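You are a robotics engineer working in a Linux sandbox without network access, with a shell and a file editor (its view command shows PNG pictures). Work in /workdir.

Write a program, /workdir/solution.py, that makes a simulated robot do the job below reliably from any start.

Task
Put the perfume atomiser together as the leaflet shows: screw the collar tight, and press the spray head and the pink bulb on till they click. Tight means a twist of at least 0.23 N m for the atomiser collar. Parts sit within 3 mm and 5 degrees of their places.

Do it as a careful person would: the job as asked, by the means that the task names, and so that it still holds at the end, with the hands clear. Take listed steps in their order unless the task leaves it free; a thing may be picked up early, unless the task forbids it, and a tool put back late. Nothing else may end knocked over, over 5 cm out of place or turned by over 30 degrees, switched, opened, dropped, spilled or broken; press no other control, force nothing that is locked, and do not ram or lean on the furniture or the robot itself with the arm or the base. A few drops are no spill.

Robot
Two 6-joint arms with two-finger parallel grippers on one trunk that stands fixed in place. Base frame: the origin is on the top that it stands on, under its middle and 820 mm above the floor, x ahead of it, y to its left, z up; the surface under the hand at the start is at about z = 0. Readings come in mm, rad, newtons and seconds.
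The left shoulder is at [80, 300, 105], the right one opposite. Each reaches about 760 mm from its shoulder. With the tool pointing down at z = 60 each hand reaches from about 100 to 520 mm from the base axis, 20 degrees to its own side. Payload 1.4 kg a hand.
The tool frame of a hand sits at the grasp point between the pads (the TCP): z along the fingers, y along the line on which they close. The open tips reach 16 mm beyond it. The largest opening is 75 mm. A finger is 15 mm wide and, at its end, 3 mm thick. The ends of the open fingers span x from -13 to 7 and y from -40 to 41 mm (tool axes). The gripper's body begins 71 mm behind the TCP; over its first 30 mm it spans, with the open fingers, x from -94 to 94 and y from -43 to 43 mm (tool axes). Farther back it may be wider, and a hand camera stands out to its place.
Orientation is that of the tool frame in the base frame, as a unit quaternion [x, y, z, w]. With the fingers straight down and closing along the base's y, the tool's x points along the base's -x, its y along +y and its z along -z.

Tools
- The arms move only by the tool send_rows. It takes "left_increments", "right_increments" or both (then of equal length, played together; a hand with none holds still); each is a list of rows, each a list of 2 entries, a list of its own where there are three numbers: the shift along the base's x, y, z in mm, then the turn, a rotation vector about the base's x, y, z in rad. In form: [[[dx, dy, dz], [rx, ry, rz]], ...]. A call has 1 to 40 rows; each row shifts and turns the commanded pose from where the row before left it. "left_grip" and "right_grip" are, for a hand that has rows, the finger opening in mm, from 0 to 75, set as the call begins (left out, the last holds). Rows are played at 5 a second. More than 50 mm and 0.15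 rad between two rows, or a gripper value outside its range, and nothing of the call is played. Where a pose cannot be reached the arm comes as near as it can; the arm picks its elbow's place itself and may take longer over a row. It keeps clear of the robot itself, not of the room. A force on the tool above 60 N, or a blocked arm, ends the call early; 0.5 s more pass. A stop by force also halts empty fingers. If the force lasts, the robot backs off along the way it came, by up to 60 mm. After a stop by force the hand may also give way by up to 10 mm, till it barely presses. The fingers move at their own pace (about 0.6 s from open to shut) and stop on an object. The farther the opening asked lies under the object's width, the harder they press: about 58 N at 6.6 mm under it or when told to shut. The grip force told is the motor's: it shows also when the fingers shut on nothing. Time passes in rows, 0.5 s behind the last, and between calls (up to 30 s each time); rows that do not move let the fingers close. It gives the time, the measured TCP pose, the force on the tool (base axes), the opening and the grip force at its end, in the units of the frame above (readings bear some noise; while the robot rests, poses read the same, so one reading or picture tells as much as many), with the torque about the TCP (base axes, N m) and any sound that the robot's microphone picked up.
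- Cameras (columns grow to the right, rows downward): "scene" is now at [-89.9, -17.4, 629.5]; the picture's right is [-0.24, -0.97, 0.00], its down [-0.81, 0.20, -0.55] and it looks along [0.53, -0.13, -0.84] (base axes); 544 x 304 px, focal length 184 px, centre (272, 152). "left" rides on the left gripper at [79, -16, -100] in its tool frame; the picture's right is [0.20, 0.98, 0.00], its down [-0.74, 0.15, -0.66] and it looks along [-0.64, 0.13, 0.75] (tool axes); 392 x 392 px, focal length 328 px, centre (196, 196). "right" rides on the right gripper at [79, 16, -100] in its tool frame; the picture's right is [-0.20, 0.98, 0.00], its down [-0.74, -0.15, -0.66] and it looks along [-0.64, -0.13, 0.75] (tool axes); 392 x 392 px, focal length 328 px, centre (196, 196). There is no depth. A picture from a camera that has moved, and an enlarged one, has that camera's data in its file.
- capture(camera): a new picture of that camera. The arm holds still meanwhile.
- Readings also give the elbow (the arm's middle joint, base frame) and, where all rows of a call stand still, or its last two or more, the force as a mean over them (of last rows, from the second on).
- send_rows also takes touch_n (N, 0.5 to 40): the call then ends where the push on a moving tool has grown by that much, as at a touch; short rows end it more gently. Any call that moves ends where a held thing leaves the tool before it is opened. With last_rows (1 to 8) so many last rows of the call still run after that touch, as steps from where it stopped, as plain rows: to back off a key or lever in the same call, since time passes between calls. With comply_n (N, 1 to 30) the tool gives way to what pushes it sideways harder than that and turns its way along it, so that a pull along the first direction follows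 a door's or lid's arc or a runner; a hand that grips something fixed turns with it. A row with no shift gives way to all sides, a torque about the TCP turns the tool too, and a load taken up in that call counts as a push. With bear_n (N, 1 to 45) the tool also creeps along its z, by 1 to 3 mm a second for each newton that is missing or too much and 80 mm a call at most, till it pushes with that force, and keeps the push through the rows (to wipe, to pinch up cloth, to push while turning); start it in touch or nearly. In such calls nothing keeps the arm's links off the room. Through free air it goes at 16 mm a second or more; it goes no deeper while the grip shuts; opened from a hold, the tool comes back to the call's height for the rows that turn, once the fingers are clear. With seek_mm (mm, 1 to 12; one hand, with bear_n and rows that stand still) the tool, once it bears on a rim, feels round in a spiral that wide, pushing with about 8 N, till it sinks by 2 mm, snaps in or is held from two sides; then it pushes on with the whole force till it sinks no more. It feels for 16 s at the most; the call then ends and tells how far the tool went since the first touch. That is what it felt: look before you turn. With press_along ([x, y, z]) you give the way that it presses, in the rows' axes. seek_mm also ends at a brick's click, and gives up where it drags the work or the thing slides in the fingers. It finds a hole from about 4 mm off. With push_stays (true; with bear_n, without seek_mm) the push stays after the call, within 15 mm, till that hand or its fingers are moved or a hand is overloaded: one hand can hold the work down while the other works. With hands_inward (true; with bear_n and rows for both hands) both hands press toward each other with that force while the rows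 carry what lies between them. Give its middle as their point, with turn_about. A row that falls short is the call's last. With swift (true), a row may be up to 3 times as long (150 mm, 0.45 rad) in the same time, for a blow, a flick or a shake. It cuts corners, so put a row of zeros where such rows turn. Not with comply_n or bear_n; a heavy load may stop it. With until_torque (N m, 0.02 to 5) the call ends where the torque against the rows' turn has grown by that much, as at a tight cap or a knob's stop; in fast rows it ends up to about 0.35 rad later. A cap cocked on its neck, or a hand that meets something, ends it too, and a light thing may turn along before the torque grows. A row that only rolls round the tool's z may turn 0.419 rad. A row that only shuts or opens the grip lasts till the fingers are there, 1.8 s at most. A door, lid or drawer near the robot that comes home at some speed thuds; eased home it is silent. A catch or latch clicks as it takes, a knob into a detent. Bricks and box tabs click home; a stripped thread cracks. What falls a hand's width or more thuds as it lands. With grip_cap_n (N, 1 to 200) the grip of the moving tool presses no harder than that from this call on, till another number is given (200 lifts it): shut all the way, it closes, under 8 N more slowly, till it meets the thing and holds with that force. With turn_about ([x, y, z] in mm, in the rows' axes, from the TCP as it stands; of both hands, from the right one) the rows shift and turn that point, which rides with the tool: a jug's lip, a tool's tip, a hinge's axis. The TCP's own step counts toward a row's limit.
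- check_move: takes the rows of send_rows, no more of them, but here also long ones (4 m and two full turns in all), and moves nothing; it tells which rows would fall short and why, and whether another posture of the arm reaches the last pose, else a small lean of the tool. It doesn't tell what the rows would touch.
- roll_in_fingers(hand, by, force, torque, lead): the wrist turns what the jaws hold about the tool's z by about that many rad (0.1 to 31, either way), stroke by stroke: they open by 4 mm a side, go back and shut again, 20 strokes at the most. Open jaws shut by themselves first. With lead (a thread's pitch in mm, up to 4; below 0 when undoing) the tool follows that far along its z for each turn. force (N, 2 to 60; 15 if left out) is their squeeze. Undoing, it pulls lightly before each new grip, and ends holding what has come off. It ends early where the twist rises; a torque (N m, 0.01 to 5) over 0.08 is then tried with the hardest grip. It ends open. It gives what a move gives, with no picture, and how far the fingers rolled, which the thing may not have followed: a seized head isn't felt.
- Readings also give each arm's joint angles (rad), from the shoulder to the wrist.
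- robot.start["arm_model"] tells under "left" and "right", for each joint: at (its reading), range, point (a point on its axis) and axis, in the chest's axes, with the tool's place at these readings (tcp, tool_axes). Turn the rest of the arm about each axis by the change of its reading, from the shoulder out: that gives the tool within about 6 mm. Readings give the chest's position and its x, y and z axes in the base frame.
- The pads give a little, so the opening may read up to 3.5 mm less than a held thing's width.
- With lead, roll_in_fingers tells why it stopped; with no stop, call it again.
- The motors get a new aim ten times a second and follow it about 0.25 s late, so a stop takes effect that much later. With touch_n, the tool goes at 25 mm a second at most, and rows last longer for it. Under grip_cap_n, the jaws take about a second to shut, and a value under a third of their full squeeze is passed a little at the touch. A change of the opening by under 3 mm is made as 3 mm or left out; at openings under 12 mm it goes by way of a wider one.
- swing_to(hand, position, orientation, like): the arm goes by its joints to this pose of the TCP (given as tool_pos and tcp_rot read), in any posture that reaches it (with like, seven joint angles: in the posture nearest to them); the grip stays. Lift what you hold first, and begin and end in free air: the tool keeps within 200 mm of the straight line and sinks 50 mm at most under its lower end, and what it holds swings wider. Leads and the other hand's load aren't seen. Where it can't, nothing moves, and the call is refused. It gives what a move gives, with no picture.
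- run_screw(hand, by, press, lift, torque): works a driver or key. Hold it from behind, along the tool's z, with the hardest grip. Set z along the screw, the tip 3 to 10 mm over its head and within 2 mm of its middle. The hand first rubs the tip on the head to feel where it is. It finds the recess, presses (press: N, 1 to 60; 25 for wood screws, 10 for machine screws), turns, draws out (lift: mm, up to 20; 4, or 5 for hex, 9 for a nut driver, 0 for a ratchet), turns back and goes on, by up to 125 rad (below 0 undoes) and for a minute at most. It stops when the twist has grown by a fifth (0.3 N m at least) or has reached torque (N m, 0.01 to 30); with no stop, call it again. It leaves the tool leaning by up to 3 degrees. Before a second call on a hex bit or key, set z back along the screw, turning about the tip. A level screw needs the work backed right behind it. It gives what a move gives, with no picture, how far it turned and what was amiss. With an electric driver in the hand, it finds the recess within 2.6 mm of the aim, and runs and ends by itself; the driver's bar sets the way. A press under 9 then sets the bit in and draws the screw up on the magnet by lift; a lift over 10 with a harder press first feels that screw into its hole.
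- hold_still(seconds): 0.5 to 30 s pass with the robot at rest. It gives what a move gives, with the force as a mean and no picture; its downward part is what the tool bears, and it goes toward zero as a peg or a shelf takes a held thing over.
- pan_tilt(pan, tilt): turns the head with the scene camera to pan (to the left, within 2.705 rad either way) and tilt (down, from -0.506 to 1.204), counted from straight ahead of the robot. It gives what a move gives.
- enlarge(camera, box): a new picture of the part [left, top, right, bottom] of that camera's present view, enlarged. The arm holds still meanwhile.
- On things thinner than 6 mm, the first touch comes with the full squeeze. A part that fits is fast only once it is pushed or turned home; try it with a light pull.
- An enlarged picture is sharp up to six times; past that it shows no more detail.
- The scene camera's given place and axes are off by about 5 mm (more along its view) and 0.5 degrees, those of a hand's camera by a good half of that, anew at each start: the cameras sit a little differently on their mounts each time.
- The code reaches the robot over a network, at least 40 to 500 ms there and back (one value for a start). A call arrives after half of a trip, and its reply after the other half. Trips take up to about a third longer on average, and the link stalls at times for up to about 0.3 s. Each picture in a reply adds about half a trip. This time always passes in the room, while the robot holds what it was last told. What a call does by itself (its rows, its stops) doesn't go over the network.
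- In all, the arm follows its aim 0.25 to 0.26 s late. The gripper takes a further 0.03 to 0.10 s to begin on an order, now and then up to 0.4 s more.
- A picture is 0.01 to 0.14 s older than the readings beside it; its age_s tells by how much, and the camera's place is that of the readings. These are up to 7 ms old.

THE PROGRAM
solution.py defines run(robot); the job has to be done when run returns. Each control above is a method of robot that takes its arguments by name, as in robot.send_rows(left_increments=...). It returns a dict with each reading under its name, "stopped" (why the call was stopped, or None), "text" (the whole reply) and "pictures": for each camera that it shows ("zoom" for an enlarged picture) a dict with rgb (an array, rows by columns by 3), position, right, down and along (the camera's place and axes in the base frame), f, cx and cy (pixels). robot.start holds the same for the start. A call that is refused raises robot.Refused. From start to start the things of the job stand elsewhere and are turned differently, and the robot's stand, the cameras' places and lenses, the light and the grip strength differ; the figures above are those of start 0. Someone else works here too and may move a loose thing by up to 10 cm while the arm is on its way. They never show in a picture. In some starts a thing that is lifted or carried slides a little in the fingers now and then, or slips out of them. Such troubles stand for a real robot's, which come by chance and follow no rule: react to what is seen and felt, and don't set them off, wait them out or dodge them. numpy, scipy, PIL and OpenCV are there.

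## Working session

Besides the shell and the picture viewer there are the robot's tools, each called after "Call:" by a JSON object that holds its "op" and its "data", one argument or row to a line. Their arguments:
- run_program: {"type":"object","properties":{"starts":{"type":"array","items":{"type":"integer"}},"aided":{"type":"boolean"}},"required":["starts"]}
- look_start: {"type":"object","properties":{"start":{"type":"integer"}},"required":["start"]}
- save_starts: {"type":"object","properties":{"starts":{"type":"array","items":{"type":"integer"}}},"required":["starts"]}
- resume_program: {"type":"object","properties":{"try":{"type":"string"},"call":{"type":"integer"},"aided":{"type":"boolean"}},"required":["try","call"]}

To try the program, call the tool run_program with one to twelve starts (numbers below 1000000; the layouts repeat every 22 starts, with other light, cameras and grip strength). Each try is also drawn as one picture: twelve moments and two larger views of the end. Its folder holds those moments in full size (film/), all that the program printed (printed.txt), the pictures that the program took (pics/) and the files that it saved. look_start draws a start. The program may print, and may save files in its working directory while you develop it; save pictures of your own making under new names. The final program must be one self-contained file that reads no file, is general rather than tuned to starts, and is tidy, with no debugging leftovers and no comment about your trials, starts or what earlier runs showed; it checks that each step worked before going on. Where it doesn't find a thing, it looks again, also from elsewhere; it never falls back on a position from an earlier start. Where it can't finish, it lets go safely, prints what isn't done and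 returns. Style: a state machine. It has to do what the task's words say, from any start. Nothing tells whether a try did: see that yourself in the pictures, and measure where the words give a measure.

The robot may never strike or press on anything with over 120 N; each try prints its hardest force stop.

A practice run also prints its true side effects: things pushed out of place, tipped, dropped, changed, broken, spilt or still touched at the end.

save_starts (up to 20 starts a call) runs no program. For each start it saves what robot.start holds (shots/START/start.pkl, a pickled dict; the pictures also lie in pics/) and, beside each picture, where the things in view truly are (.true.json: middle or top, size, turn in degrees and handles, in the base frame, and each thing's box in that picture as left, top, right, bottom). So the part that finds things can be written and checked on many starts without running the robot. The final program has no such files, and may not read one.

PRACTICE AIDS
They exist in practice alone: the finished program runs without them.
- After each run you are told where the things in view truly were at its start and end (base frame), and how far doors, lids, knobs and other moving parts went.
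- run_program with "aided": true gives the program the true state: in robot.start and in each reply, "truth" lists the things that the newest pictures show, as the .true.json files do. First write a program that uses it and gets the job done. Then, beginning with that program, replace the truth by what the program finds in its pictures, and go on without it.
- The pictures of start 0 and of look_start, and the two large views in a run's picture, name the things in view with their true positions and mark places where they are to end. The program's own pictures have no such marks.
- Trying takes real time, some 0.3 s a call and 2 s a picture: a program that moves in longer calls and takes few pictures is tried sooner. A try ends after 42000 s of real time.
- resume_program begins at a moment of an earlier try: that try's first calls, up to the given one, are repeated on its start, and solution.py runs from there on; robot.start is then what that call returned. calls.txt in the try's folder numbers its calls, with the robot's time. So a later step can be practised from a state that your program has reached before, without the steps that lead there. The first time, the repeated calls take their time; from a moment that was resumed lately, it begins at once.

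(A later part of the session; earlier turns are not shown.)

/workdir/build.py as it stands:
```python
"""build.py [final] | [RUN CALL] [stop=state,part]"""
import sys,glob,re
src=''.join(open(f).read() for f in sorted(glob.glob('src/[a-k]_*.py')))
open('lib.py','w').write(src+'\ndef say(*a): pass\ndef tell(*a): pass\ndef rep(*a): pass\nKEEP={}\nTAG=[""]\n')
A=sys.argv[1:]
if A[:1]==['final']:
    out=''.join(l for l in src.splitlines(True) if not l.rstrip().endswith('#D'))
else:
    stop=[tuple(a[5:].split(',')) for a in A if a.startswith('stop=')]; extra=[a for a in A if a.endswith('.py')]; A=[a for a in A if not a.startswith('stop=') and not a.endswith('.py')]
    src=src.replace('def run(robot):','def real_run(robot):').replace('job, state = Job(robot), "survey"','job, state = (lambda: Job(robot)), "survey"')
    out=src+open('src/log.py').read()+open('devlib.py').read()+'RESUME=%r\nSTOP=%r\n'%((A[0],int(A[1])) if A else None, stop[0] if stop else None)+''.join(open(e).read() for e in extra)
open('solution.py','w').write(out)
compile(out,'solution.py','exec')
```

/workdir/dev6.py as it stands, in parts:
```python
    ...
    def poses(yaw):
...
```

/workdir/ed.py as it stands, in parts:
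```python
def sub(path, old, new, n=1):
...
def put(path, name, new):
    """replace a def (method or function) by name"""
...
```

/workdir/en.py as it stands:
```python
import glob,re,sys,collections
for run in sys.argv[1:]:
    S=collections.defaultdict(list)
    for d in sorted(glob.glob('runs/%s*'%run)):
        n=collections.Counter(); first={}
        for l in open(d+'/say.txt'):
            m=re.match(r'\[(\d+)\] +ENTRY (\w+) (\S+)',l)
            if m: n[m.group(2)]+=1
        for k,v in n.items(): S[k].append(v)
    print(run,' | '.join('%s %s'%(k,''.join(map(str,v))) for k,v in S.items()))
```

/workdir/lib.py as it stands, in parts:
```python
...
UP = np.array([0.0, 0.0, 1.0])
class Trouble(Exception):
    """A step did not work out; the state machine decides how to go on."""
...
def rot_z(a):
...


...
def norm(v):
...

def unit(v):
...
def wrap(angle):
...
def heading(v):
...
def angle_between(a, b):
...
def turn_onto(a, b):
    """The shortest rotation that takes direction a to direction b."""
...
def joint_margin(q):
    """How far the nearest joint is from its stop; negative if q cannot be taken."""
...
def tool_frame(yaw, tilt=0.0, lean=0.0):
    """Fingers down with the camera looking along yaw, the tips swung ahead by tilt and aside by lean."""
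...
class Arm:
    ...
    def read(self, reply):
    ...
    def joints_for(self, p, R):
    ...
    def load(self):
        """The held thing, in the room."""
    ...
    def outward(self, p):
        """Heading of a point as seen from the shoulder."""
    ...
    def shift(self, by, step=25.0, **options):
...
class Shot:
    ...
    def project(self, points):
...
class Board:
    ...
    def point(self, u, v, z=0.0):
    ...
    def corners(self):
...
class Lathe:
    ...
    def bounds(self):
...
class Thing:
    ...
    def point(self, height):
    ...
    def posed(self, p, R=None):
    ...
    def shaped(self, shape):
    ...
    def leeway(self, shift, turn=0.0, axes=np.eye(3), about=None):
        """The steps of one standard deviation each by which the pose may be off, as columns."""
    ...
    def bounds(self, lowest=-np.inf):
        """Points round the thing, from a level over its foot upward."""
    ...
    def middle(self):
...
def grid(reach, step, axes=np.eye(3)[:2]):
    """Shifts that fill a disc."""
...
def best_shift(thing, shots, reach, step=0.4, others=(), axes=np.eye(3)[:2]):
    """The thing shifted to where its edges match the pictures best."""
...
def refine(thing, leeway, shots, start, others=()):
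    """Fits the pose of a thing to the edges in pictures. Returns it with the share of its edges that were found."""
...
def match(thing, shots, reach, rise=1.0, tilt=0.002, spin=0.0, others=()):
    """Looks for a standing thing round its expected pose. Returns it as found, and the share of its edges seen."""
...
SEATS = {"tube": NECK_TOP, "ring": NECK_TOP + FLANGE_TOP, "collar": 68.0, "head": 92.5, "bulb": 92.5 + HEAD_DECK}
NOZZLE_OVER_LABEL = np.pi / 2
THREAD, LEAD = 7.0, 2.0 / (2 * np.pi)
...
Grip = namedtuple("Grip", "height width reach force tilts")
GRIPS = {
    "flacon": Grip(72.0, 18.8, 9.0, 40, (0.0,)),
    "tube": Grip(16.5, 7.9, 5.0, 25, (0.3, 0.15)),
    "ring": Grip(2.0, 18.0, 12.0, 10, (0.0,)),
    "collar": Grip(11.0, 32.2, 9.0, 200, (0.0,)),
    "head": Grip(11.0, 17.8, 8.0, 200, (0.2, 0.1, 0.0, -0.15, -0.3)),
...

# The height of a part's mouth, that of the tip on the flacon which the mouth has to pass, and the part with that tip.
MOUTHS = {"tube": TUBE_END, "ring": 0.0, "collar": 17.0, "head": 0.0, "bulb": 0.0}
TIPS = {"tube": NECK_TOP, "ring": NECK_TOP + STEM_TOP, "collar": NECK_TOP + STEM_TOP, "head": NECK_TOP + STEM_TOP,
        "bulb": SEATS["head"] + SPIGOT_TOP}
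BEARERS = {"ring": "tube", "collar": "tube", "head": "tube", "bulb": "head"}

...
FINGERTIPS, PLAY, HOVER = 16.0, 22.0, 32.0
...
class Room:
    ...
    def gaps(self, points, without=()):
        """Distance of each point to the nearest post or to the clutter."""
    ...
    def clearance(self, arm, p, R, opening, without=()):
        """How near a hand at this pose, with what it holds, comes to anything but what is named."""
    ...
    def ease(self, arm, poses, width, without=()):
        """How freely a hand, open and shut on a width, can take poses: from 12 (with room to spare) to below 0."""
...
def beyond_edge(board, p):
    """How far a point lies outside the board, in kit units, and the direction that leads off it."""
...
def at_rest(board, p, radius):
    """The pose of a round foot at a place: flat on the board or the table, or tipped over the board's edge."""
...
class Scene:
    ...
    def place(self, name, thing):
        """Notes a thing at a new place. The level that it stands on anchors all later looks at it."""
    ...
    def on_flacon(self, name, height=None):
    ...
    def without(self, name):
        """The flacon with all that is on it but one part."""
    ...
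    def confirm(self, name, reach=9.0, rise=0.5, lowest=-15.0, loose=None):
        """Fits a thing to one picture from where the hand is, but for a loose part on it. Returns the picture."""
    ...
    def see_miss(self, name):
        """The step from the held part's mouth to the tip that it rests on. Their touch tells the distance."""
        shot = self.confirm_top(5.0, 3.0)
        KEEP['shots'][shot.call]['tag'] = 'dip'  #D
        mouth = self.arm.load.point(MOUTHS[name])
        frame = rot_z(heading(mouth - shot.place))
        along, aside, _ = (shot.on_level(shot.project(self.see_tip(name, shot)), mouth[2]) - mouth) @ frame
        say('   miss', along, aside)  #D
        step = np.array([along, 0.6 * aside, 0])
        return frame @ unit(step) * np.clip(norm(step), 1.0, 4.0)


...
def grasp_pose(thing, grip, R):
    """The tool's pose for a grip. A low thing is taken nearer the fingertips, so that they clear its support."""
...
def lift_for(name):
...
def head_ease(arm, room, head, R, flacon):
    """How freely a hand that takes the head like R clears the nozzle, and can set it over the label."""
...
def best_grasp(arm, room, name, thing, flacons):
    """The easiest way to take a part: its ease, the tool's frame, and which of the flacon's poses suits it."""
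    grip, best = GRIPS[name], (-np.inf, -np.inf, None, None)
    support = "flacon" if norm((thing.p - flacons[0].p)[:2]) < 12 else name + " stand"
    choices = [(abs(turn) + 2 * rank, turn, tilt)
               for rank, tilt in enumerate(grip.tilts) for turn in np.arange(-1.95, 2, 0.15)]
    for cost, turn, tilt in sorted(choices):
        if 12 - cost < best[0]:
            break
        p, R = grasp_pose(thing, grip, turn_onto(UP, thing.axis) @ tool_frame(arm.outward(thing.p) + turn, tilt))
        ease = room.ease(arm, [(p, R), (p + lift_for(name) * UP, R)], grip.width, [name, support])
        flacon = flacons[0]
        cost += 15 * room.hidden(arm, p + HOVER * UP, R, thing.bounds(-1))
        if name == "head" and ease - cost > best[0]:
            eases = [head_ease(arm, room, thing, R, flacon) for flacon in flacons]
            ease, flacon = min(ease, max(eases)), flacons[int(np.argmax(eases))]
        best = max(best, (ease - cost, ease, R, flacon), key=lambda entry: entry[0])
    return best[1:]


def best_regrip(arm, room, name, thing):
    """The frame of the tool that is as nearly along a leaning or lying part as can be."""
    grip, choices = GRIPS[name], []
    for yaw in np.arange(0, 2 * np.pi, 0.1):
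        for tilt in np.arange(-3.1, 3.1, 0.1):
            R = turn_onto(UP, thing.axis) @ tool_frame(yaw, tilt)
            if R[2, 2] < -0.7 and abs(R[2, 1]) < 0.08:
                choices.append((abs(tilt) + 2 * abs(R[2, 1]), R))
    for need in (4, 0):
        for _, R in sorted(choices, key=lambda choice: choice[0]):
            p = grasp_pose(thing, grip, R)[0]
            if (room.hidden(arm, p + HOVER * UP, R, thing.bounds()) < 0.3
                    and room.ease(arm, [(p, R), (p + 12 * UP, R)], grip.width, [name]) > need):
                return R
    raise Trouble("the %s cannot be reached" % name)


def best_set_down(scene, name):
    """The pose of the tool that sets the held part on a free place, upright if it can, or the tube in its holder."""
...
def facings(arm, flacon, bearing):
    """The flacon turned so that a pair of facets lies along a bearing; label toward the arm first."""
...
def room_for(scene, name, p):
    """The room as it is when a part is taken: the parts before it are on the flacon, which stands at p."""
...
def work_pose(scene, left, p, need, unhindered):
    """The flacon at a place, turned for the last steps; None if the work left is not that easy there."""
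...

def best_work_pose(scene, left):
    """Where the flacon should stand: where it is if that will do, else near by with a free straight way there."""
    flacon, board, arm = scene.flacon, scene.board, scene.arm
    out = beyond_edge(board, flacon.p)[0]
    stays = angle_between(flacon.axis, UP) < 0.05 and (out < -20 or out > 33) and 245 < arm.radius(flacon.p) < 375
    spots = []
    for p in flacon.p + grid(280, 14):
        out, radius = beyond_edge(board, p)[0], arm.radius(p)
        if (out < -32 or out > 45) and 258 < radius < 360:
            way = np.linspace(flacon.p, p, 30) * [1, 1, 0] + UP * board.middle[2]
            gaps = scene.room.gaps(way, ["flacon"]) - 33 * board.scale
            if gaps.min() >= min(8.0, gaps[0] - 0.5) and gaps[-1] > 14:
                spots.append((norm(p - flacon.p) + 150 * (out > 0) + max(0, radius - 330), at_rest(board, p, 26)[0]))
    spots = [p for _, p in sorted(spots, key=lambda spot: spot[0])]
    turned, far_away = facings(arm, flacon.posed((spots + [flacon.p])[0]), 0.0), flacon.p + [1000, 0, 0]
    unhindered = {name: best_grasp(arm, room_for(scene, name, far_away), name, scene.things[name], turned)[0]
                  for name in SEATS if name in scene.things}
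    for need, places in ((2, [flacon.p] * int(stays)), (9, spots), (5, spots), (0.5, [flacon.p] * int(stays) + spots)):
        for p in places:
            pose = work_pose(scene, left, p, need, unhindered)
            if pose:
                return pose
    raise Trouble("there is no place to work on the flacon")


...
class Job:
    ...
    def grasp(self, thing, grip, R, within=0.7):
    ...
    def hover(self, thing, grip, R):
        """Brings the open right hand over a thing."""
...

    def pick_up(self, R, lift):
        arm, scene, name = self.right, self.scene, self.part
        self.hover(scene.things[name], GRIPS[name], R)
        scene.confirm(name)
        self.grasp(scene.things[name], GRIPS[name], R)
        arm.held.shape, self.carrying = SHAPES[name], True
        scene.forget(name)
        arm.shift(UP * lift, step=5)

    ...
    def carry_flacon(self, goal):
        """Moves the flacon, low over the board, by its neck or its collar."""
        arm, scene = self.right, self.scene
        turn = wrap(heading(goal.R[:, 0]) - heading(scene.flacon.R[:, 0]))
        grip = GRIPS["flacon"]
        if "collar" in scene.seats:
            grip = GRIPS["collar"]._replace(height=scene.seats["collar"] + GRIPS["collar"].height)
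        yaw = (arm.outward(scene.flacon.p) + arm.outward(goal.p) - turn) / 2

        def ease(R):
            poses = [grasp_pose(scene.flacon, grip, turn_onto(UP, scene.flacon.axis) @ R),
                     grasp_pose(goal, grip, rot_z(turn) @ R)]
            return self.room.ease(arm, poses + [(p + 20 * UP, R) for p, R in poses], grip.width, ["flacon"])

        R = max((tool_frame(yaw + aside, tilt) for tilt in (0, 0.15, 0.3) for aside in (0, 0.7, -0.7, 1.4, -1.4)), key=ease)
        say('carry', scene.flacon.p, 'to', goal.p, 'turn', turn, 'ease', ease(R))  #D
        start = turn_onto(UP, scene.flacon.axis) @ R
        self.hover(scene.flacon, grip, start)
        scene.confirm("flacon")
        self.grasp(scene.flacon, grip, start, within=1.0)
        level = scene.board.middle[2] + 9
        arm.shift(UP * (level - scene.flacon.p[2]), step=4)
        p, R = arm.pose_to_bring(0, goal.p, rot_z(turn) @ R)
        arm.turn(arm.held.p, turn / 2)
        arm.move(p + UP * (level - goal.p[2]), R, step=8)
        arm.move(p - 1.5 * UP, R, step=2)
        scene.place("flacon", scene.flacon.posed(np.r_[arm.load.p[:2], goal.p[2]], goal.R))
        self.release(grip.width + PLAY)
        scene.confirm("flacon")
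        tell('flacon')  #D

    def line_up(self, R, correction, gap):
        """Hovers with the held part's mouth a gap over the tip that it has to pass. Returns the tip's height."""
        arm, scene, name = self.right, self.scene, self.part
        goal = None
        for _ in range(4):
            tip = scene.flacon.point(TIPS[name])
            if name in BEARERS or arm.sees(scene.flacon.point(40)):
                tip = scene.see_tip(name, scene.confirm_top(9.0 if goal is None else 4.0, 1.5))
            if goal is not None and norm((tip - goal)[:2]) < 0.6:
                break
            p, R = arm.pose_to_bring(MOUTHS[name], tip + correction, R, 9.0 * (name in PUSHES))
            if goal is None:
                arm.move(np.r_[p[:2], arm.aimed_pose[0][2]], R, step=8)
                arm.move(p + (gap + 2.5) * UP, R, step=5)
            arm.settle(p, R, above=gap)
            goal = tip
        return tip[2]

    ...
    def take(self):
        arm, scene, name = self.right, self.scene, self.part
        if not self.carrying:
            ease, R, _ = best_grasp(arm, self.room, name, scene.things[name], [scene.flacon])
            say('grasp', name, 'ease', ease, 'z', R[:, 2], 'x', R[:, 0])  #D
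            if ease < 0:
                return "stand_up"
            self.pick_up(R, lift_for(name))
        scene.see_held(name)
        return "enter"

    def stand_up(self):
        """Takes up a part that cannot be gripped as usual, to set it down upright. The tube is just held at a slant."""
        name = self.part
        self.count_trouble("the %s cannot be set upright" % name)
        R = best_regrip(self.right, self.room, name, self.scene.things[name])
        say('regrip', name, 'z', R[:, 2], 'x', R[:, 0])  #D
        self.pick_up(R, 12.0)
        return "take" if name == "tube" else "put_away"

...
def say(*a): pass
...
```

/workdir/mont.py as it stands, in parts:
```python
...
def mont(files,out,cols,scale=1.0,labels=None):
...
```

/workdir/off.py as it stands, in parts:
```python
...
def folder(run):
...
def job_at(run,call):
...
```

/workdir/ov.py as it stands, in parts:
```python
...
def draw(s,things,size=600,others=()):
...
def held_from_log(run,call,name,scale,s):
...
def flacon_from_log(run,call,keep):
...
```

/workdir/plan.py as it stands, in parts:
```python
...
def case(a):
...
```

View /workdir/v/a.png

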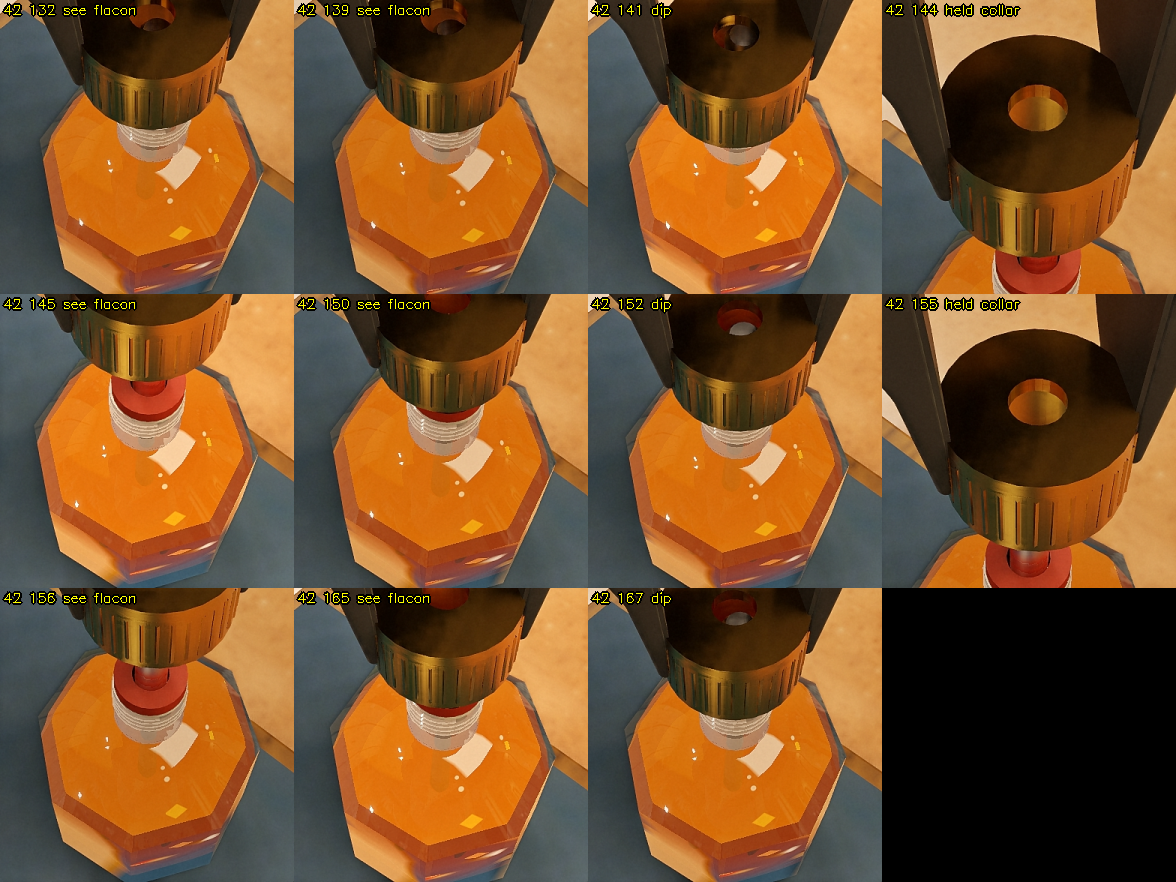

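```bash
cd /workdir && W=170 ./sy 046_start255 | awk -F'[][]' '$2>=322 && $2<=358' | cut -c1-130; grep settle runs/046_start255/say.txt | awk -F'[][]' '$2>=334 && $2<=358' | cut -c1-100; python3 show.py 4 0.75 046_start255:328-358
```

```text
[325] gripped tcp [ 294.94 -250.24 43.66] off [-0.78 -0.52 -0.7 ] F [-0.1 -1.5 2.5] T [0.03 0.02 0.04] open 36.50
[327] held bulb [ 8.93 0.57 35.48] [ 0.36 0.06 -0.17] axis [-30.67 -0.41] [-1.12 -0.03] 0.83
[327] STATE enter ['bulb'] call 327 t 648 real 990 cpu 39
[327] entry ease 12.00
[329] see flacon [ 263.39 -104.54 -3.9 ] [-0.38 -1.03 -0.13] yaw -161.7 0.57
[331] held bulb [ 8.8 0.02 35.28] [ 0.23 -0.48 -0.37] axis [-30.9 -0.07] [-1.36 0.32] 0.75
[332] see flacon [ 264.74 -103.66 -4.78] [ 1.35 0.88 -1.02] yaw -161.7 0.57
[341] see flacon [ 264.24 -103.14 -4.73] [-0.5 0.52 -0.96] yaw -161.7 0.63
[343] see flacon [ 264.36 -103.38 -4.94] [ 0.12 -0.23 -1.17] yaw -161.7 0.64
[344] dipped tcp [ 262.83 -105.87 157.93] off [-0.48 -0.39 7.68] F [-2.8 -3.1 5.9] T [-0.03 0.06 0.05] open 36.50
[345] ENTRY bulb -2.27 depth -1.51
[345] bulb [264, -106] y-57 t2 z[122, 179]; tube [262, -108] y134 t0 z[19, 103];
[346] see flacon [ 263.13 -103.4 -4.1 ] [-1.23 -0.02 -0.33] yaw -161.7 0.52
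[346] miss -3.61 0.11
[347] entry ease 12.00
[349] held bulb [ 9.27 0.43 35.39] [ 0.7 -0.07 -0.26] axis [-31.38 -0.05] [-1.83 0.33] 0.80
[350] see flacon [ 264.23 -102.74 -4.29] [ 1.09 0.66 -0.52] yaw -161.7 0.60
[354] see flacon [ 264.44 -102.85 -4.33] [ 0.21 -0.11 -0.56] yaw -161.7 0.61
[355] dipped tcp [ 262.22 -106.08 157.44] off [0.56 0.9 6.57] F [-2.2 -3.9 4.3] T [-0.02 -0.01 0.01] open 36.50
[356] ENTRY bulb -0.95 depth 0.09
[356] bulb [262, -107] y-57 t2 z[121, 179]; tube [262, -108] y134 t0 z[19, 104];
[357] see flacon [ 263.43 -102.99 -4.33] [-1.01 -0.14 -0.56] yaw -161.7 0.56
[357] miss 2.12 -0.42
[358] entry ease 12.00
[335]    settle 2.80 0.87 [  3.87 -10.16   5.31   3.61   0.44   5.22]
[336]    settle 0.25 -1.39 [-2.16  4.43  0.85 -0.22 -1.64  2.31]
[337]    settle 1.06 -0.38 [ 3.23 -3.5   4.42 -0.59  3.47  2.12]
[338]    settle 0.88 0.91 [ -1.21  -0.17  -3.51   3.75  -0.15 -12.59]
[339]    settle 1.18 0.15 [ 1.99 -6.52  5.68 -3.2  -1.81  1.08]
[340]    settle 0.46 0.73 [-2.08 -1.92 -1.05  1.6  -2.92 -6.52]
[342]    settle 0.46 0.14 [ 0.24  1.3  -1.67  0.43  3.23  2.93]
[353]    settle 0.44 -0.05 [-0.97 -3.63  3.65 -2.33  0.01  1.94]
```

View /workdir/v/a.png

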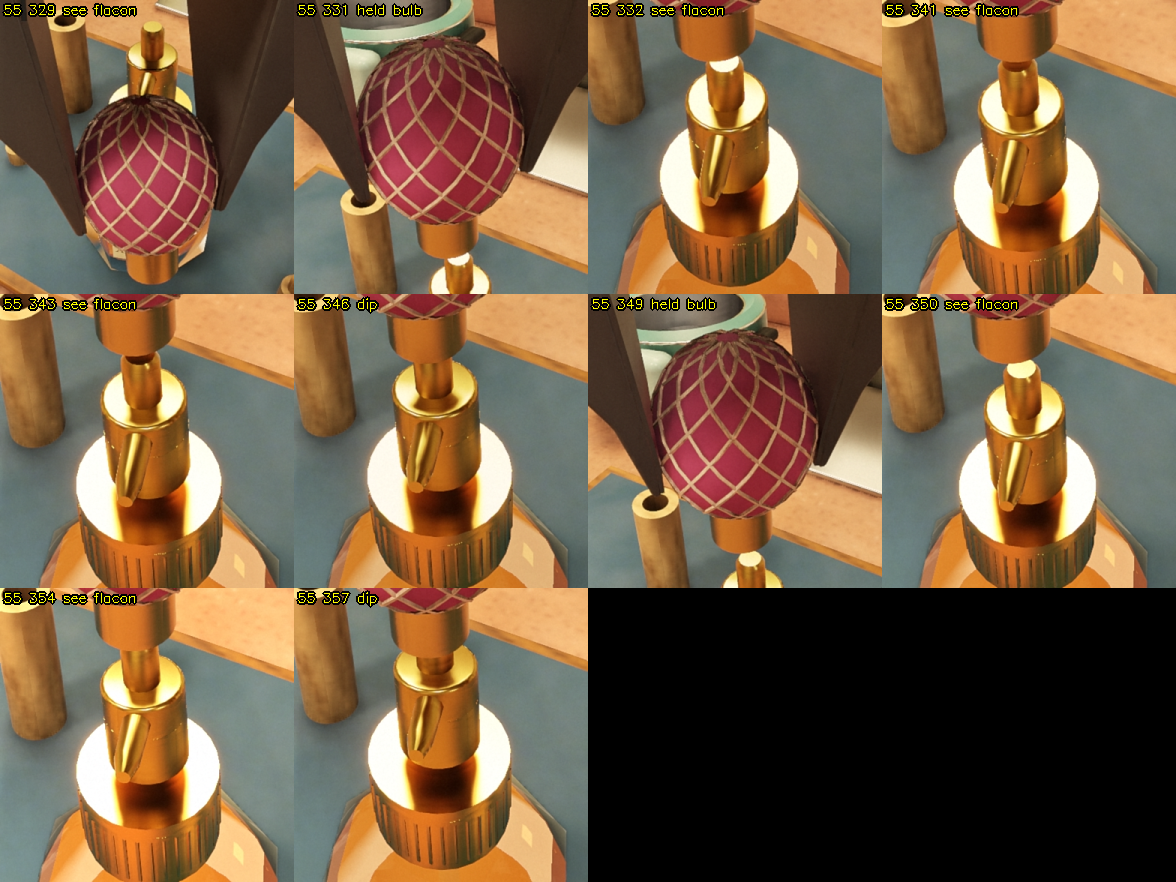

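```bash
cd /workdir && cat > t.py <<'E'
from ov import *
import re
ims=[];labs=[]
for run,name in (('046_start255','bulb'),('046_start226','bulb'),('046_start260','head'),('046_start258','head')):
    arm,shots,truth,L,keep=load(run); S={s.call:s for s in shots}
    lines=open(folder(run)+'/say.txt').read().split('\n'); held=None; cur=None; k=0
    for l in lines:
        m=re.match(r'\[(\d+)\] +(\w+) (\S+)',l)
        if not m: continue
        c=int(m.group(1))
        if m.group(2)=='held': held=c; cur=m.group(3)
        if m.group(2)=='miss' and cur==name and k<2:
            k+=1
            s=S[c]; fl=flacon_from_log(run,c,keep); h=held_from_log(run,held,name,fl.scale,s)
            job=job_at(run,max(k for k in keep['cp'] if k<c)); sc=job.scene; sc.things['flacon']=fl
            b=BEARERS[name]; height=TIPS[name]-SEATS[b]; others=[sc.without(b),h]
            part=best_shift(sc.on_flacon(b),[s],2,.25,others); part=refine(part,part.leeway([.6,.6,.1],[.02,.02,.05],about=part.point(height-8)),[s],part,others)[0]
            im=draw(s,[h.shaped(h.shape[:1]),part],1000,[h]); u=1000-s.project(h.p)*1000/s.size; u=np.clip(u.astype(int),[150,150],850)
            ims.append(im[u[1]-150:u[1]+250,u[0]-150:u[0]+150]); labs.append(run[-3:]+' '+l.replace('  ',''))
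mont(ims,'v/a.png',4,1.0,labs)
E
python3 t.py
```

```text
(no output)
```

View /workdir/v/a.png

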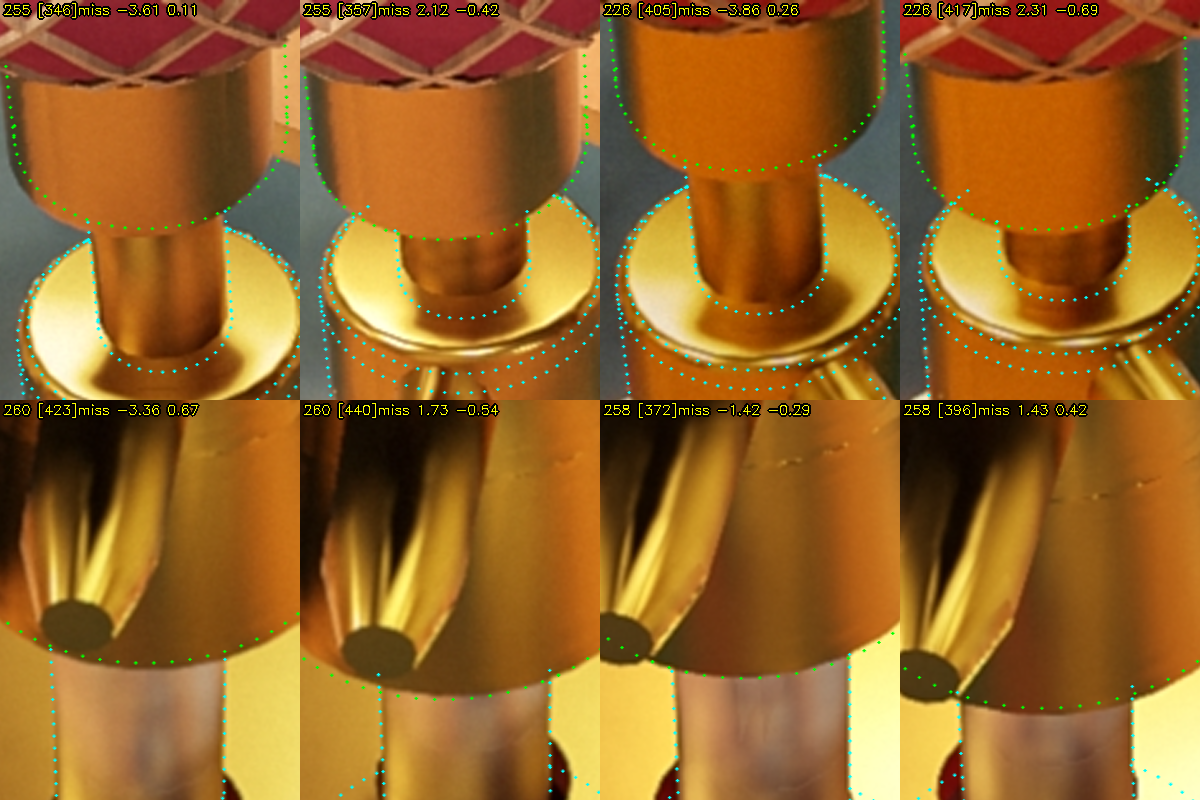

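```bash
cd /workdir && cat > e1.py <<'E'
from ed import *
sub('f_kit','''BEARERS = {"ring": "tube", "collar": "tube", "head": "tube", "bulb": "head"}''','''
# The part that has this tip, where it is in view under the held part.
BEARERS = {"ring": "tube", "head": "tube", "bulb": "head"}''')
sub('f_kit','''# The height of a part's mouth, that of the tip on the flacon which the mouth has to pass, and the part with that tip.''','''# The height of a part's mouth, and that of the tip on the flacon which the mouth has to pass.''')
sub('k_2','''if name in BEARERS or arm.sees''','''if name != "tube" or arm.sees''')
sub('j_scene','''        step = np.array([along, 0.6 * aside, 0])
        return frame @ unit(step) * np.clip(norm(step), 1.0, 4.0)''','''        step = np.array([0.7 * along, 0.55 * aside, 0])
        return frame @ unit(step) * np.clip(norm(step), 1.2, 3.0)''')
E
python3 e1.py && python3 build.py && time OMP_NUM_THREADS=1 python3 plan.py "range(1,9)"
```

```text
 7/1 t 6.7 r 2.9 c -3.9 (r494 out-16) h 12.0 b 12.0  cpu 1
13/1 t 12.0 r 11.6 c -6.0 (r363 out-20) h 11.7 b 12.0  cpu 1
16/1 t 12.0 r 12.0 c -6.9 (r263 out-14) h 12.0 b 12.0  cpu 1
 5/2 t 12.0 r 12.0 c -124.2 (r442 out5) h 9.7 b 12.0  cpu 2
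 7/2 mv31 t 5.6 r 12.0 c -0.9 (r471 out-22) h 6.7 b 12.0  cpu 3
12/2 there is no place to work on the flacon cpu 1
17/2 mv14 t 12.0 r 7.2 c 12.0 h -1.1 (r151 out-64) b 12.0  cpu 6
 1/3 mv50 t 12.0 r 1.8 c -9.5 (r351 out-13) h 12.0 b 12.0  cpu 2
 6/3 t 12.0 r 2.1 c -7.3 (r437 out-11) h 11.0 b 12.0  cpu 1
 7/3 t -0.1 (r461 out-70) r 12.0 c -1.7 (r478 out-22) h 12.0 b 12.0  cpu 1
11/3 t 12.0 r 11.5 c -3.2 (r421 out-18) h 12.0 b 12.0  cpu 1
15/3 t 12.0 r 12.0 c -6.6 (r418 out-11) h 11.5 b 12.0  cpu 1
16/3 mv44 t 12.0 r 12.0 c -7.0 (r251 out-14) h 7.4 b 12.0  cpu 4
17/3 mv14 t 12.0 r 7.2 c 12.0 h -0.9 (r153 out-64) b 12.0  cpu 6
 5/4 mv14 t 12.0 r 12.0 c -124.2 (r446 out5) h 9.7 b 12.0  cpu 2
 7/4 mv40 t 1.1 r 12.0 c -1.0 (r478 out-22) h 8.3 b 12.0  cpu 2
11/4 t 12.0 r 11.6 c -3.2 (r412 out-18) h 12.0 b 12.0  cpu 1
18/4 there is no place to work on the flacon cpu 1
 7/5 mv31 t -3.0 (r465 out-70) r 12.0 c 10.5 h 6.5 b 12.0  cpu 2
 5/6 mv50 t 12.0 r 12.0 c -48.4 (r433 out5) h 9.5 b 12.0  cpu 2
 7/6 mv44 t 3.5 r 12.0 c -3.0 (r474 out-22) h 12.0 b 12.0  cpu 1
11/6 there is no place to work on the flacon cpu 0
17/6 mv31 t 12.0 r 11.6 c -6.2 (r268 out-12) h -1.7 (r158 out-64) b 12.0  cpu 6
 5/7 mv44 t 12.0 r 12.0 c -52.8 (r435 out5) h 8.7 b 12.0  cpu 3
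11/7 t 12.0 r 11.4 c -3.2 (r412 out-18) h 12.0 b 12.0  cpu 1
16/7 t 12.0 r 11.9 c -6.9 (r272 out-14) h 11.3 b 12.0  cpu 1
17/7 mv14 t 12.0 r 7.2 c 0.2 h -0.0 (r161 out-64) b 12.0  cpu 6
18/7 there is no place to work on the flacon cpu 0
15/8 t 12.0 r 12.0 c -0.4 (r442 out-16) h 11.6 b 12.0  cpu 1
29 176
real	3m38.871s
user	7m1.442s
sys	0m6.088s
```

```bash
cd /workdir && cat > e1.py <<'E'
from ed import *
sub('f_kit','Grip(16.5, 7.9, 5.0, 25, (0.3, 0.15))','Grip(16.5, 7.9, 5.0, 25, (0.3, 0.15, 0.45))')
put('k_1','best_work_pose','''
def carry_level(scene, p):
    """How high the flacon's foot has to be to pass what stands by the straight way to a place."""
    posts = np.vstack([posts for name, posts in scene.room.posts.items() if name != "flacon"])
    way = np.linspace(scene.flacon.p, p, 30)
    beside = cdist(way[:, :2], posts[:, :2]) - posts[:, 2] - 33 * scene.board.scale
    in_the_way = beside.min(0) < np.minimum(8.0, beside[0] - 0.5)
    return max([scene.board.middle[2], *posts[in_the_way, 3]]) + 9


def best_work_pose(scene, left):
    """Where the flacon should stand: where it is if that will do, else near by with a low straight way there."""
    flacon, board, arm = scene.flacon, scene.board, scene.arm
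    out = beyond_edge(board, flacon.p)[0]
    stays = angle_between(flacon.axis, UP) < 0.05 and (out < -20 or out > 33) and 245 < arm.radius(flacon.p) < 375
    spots = []
    for p in [at_rest(board, p, 26)[0] for p in flacon.p + grid(280, 14)]:
        out, radius = beyond_edge(board, p)[0], arm.radius(p)
        if (out < -32 or out > 45) and 258 < radius < 360 and scene.room.gaps(p[None], ["flacon"]) > 47:
            lift = carry_level(scene, p) - board.middle[2]
            if lift < 55:
                spots.append((norm(p - flacon.p) + 150 * (out > 0) + max(0, radius - 330) + 6 * lift, p))
    spots = [p for _, p in sorted(spots, key=lambda spot: spot[0])]
    turned, far_away = facings(arm, flacon.posed((spots + [flacon.p])[0]), 0.0), flacon.p + [1000, 0, 0]
    unhindered = {name: best_grasp(arm, room_for(scene, name, far_away), name, scene.things[name], turned)[0]
                  for name in SEATS if name in scene.things}
    here = [flacon.p] if stays else []
    for need, places in ((2, here), (9, spots), (5, spots), (0.5, here + spots), (-3, here + spots)):
        for p in places:
            pose = work_pose(scene, left, p, need, unhindered)
            if pose:
                return pose
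    raise Trouble("there is no place to work on the flacon")
''')
sub('k_2','''        turn = wrap(heading(goal.R[:, 0]) - heading(scene.flacon.R[:, 0]))
''','''        turn, level = wrap(heading(goal.R[:, 0]) - heading(scene.flacon.R[:, 0])), carry_level(scene, goal.p)
''')
sub('k_2','''        level = scene.board.middle[2] + 9
''','')
sub('k_2','''            return self.room.ease(arm, poses + [(p + 20 * UP, R) for p, R in poses], grip.width, ["flacon"])
''','''            lifted = [(p + UP * (level + 11 - scene.board.middle[2]), R) for p, R in poses]
            hidden = self.room.hidden(arm, poses[0][0] + HOVER * UP, poses[0][1], scene.flacon.bounds())
            return self.room.ease(arm, poses + lifted, grip.width, ["flacon"]) - 15 * max(0.0, hidden - 0.1)
''')
E
python3 e1.py && python3 build.py && cat > t.py <<'E'
from plan import *
import lib
for a in [(12,2),(18,4),(11,6),(18,7),(7,3),(7,5)]: print(case(a)[0])
og=lib.best_grasp
def bg(arm,room,name,thing,flacons):
    r=og(arm,room,name,thing,flacons)
    if name=='head' and len(flacons)==1:
        grip=GRIPS[name]
        for tilt in grip.tilts:
            o=[]
            for turn in np.arange(-1.95,2,.3):
                p,R=grasp_pose(thing,grip,tool_frame(arm.outward(thing.p)+turn,tilt))
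                o.append('%3.0f/%3.0f/%3.0f'%tuple(np.clip([120*(joint_margin(arm.joints_for(p,R))-.035),room.clearance(arm,p,R,40,['head','head stand']),head_ease(arm,room,thing,R,flacons[0])],-99,99)))
            print(tilt,' '.join(o))
    return r
import plan; plan.best_grasp=bg
print(case((17,2))[0])
E
python3 t.py
```

```text
12/2 mv240 t 12.0 r -2.9 (r289 out-65) c 12.0 h 5.4 b 12.0  cpu 6
18/4 mv75 t 12.0 r 0.6 mv14 c 10.6 h 10.4 b 12.0  cpu 3
11/6 mv89 t 12.0 r 12.0 c -1.3 (r402 out-18) h 12.0 b 12.0  cpu 1
18/7 there is no place to work on the flacon cpu 0
 7/3 t 12.0 r 12.0 c -1.7 (r478 out-22) h 12.0 b 12.0  cpu 1
 7/5 mv31 t 12.0 r 12.0 c 10.5 h 6.5 b 12.0  cpu 2
0.2   9/  2/-54  45/  4/-43  52/  2/-31  56/  1/-19  55/  0/ -7  55/-17/  5  55/-48/ 12  55/-65/ 12  55/-50/ 12  55/-20/  2  56/  1/-10  52/  2/-22  45/  4/-33  21/  5/-45
0.1  23/ -3/-55  48/ -1/-43  52/  7/-31  57/  9/-19  60/  6/ -7  62/-13/  5  63/-40/ 12  63/-55/ 12  62/-45/ 12  60/-19/  3  57/ 11/ -9  52/  9/-21  48/  3/-33  35/ -3/-45
0.0  38/ -7/-55  49/ -5/-43  52/  3/-31  54/  6/-19  56/  1/ -7  57/ -8/  5  57/-31/  7  57/-43/  7  57/-37/  8  56/-17/  3  54/  9/ -9  52/ 18/-21  49/  6/-33  46/ -7/-45
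-0.15  49/ -6/-55  51/-11/-43  51/ -3/-31  50/  2/-19  49/ -5/ -7  48/-10/-10  47/-15/-11  47/-25/ -9  48/-23/ -7  49/-10/ -2  50/  8/ -9  51/ 24/-21  51/ 17/-33  49/ -6/-45
-0.3  47/ -5/-54  50/-15/-42  48/-13/-31  44/  1/-19  41/-13/-23  38/-13/-27  37/ -4/-28  37/ -5/-26  38/ -6/-21  41/ -0/-14  44/ 11/-10  48/ 26/-22  50/ 19/-33  47/  3/-45
17/2 mv14 t 12.0 r 7.2 c 12.0 h -1.1 (r151 out-64) b 12.0  cpu 6
```

```bash
cd /workdir && cat > t.py <<'E'
from plan import *
import lib,plan
ims=[]
def bw(sc,left):
    im=np.full((500,800,3),255,np.uint8); P=lambda p:(int(200-p[1]),int(550-p[0]))
    cv2.polylines(im,[np.array([P(c) for c in sc.board.corners()])],True,(200,100,0))
    for n,ps in sc.room.posts.items():
        for q in ps: cv2.circle(im,P(q),int(q[2]),(0,0,0)); 
        cv2.putText(im,n[:4],P(ps[0]),0,.4,(0,0,255))
    for r in(258,360): cv2.circle(im,P(sc.arm.shoulder),r,(0,160,0))
    try:
        g=lib.best_work_pose(sc,left); cv2.circle(im,P(g.p),30,(255,0,255),2)
    except Trouble: pass
    ims.append(im); raise Trouble('x')
plan.best_work_pose=bw
for a in [(12,2),(18,7)]: case(a)
cv2.imwrite('v/a.png',cv2.resize(np.hstack(ims),None,fx=.75,fy=.75,interpolation=cv2.INTER_AREA))
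E
python3 t.py; python3 mv.py 2>&1 | tail -40
```

```text
Traceback (most recent call last):
  File "/workdir/mv.py", line 4, in <module>
    for run in sorted(glob.glob('runs/%s*'%sys.argv[1])):
                                           ~~~~~~~~^^^
IndexError: list index out of range
```

View /workdir/v/a.png

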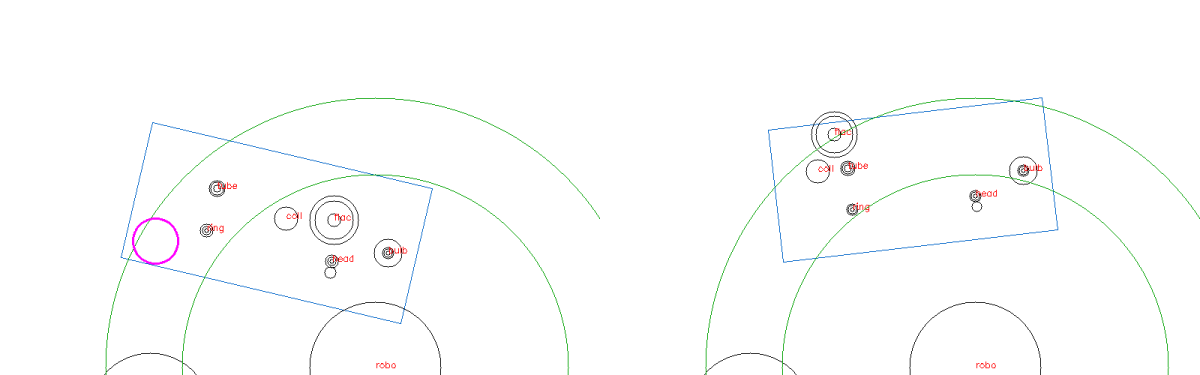

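```bash
cd /workdir && cat > e1.py <<'E'
from ed import *
put('k_1','carry_level','''
def carry_way(scene, p):
    """The lowest way for the flacon to a place, straight or round one corner: the level of its foot, and the corner."""
    start, board, ways = scene.flacon.p, scene.board, []
    posts = np.vstack([posts for name, posts in scene.room.posts.items() if name != "flacon"])
    for corner in start + sorted(grid(85, 60, rot_z(board.yaw).T[:2]), key=norm):
        if beyond_edge(board, corner)[0] < max(0, beyond_edge(board, start)[0]) + 1:
            way = np.vstack([np.linspace(start, corner, 8), np.linspace(corner, p, 25)])
            beside = cdist(way[:, :2], posts[:, :2]) - posts[:, 2] - 33 * board.scale
            in_the_way = beside.min(0) < np.minimum(8.0, beside[0] - 0.5)
            ways.append((max([board.middle[2], *posts[in_the_way, 3]]) + 9, corner))
    return min(ways, key=lambda way: way[0])
''')
sub('k_1','carry_level(scene, p) - board','carry_way(scene, p)[0] - board')
sub('k_1','np.arange(-1.95, 2, 0.15)','np.arange(-2.0, 2.05, 0.1)')
sub('k_2','''        turn, level = wrap(heading(goal.R[:, 0]) - heading(scene.flacon.R[:, 0])), carry_level(scene, goal.p)
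''','''        turn = wrap(heading(goal.R[:, 0]) - heading(scene.flacon.R[:, 0]))
        level, corner = carry_way(scene, goal.p)
''')
sub('k_2','''        arm.turn(arm.held.p, turn / 2)
''','''        arm.shift((corner - scene.flacon.p) * [1, 1, 0], step=8)
        arm.turn(arm.held.p, turn / 2)
''')
sub('k_2','''            if ease < 0:
                return "stand_up"
            self.pick_up(R, lift_for(name))''','''            if ease < -1.5:
                return "stand_up"
            self.pick_up(GRIPS[name], R, lift_for(name))''')
sub('k_2','''    def pick_up(self, R, lift):
        arm, scene, name = self.right, self.scene, self.part
        self.hover(scene.things[name], GRIPS[name], R)
        scene.confirm(name)
        self.grasp(scene.things[name], GRIPS[name], R)''','''    def pick_up(self, grip, R, lift):
        arm, scene, name = self.right, self.scene, self.part
        self.hover(scene.things[name], grip, R)
        scene.confirm(name)
        self.grasp(scene.things[name], grip, R)''')
sub('k_2','''        R = best_regrip(''','''        grip, R = best_regrip(''')
sub('k_2','self.pick_up(R, 12.0)','self.pick_up(grip, R, 12.0)')
put('k_1','best_regrip','''
def best_regrip(arm, room, name, thing):
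    """A grip, and the frame of the tool that is as nearly along a leaning or lying part as can be."""
    grip, choices = GRIPS[name]._replace(height=UNDER_NOZZLE) if name == "head" else GRIPS[name], []
    for yaw in np.arange(0, 2 * np.pi, 0.1):
        for tilt in np.arange(-3.1, 3.1, 0.1):
            R = turn_onto(UP, thing.axis) @ tool_frame(yaw, tilt)
            if R[2, 2] < -0.7 and abs(R[2, 1]) < 0.08:
                on_nozzle = max(0.0, abs(thing.R[:, 1] @ R[:, 1]) - 0.4) if name == "head" else 0.0
                choices.append((abs(tilt) + 2 * abs(R[2, 1]) + 5 * on_nozzle, R))
    for need in (4, 0):
        for _, R in sorted(choices, key=lambda choice: choice[0]):
            p = grasp_pose(thing, grip, R)[0]
            if (room.hidden(arm, p + HOVER * UP, R, thing.bounds()) < 0.3
                    and room.ease(arm, [(p, R), (p + 12 * UP, R)], grip.width, [name, name + " stand"]) > need):
                return grip, R
    raise Trouble("the %s cannot be reached" % name)
''')
sub('f_kit','NOZZLE_OVER_LABEL = np.pi / 2','NOZZLE_OVER_LABEL, UNDER_NOZZLE = np.pi / 2, 7.0')
E
python3 e1.py && python3 build.py && cat > t.py <<'E'
from plan import *
for a in [(12,2),(18,7),(17,2),(17,3),(17,6),(1,0),(10,0),(20,0)]: print(case(a)[0])
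E
python3 t.py
```

```text
12/2 mv240 t 12.0 r -0.5 (r289 out-65) c 12.0 h 6.4 b 12.0  cpu 9
18/7 mv120 t 12.0 mv138 r 12.0 c 12.0 h 12.0 b 12.0  cpu 2
17/2 mv14 t 12.0 r 7.2 c 12.0 h -1.1 (r151 out-64) b 12.0  cpu 9
17/3 mv14 t 12.0 r 7.2 c 12.0 h -0.9 (r153 out-64) b 12.0  cpu 9
17/6 mv31 t 12.0 r 12.0 c -5.3 (r268 out-12) h -1.7 (r158 out-64) b 12.0  cpu 9
 1/0 t 12.0 r 2.1 c 1.9 h 12.0 b 12.0  cpu 1
10/0 mv175 t 12.0 r 6.0 c 12.0 h 10.0 b 12.0  cpu 3
20/0 mv154 t 12.0 r 11.9 c 9.4 h 5.9 b 12.0  cpu 6
```

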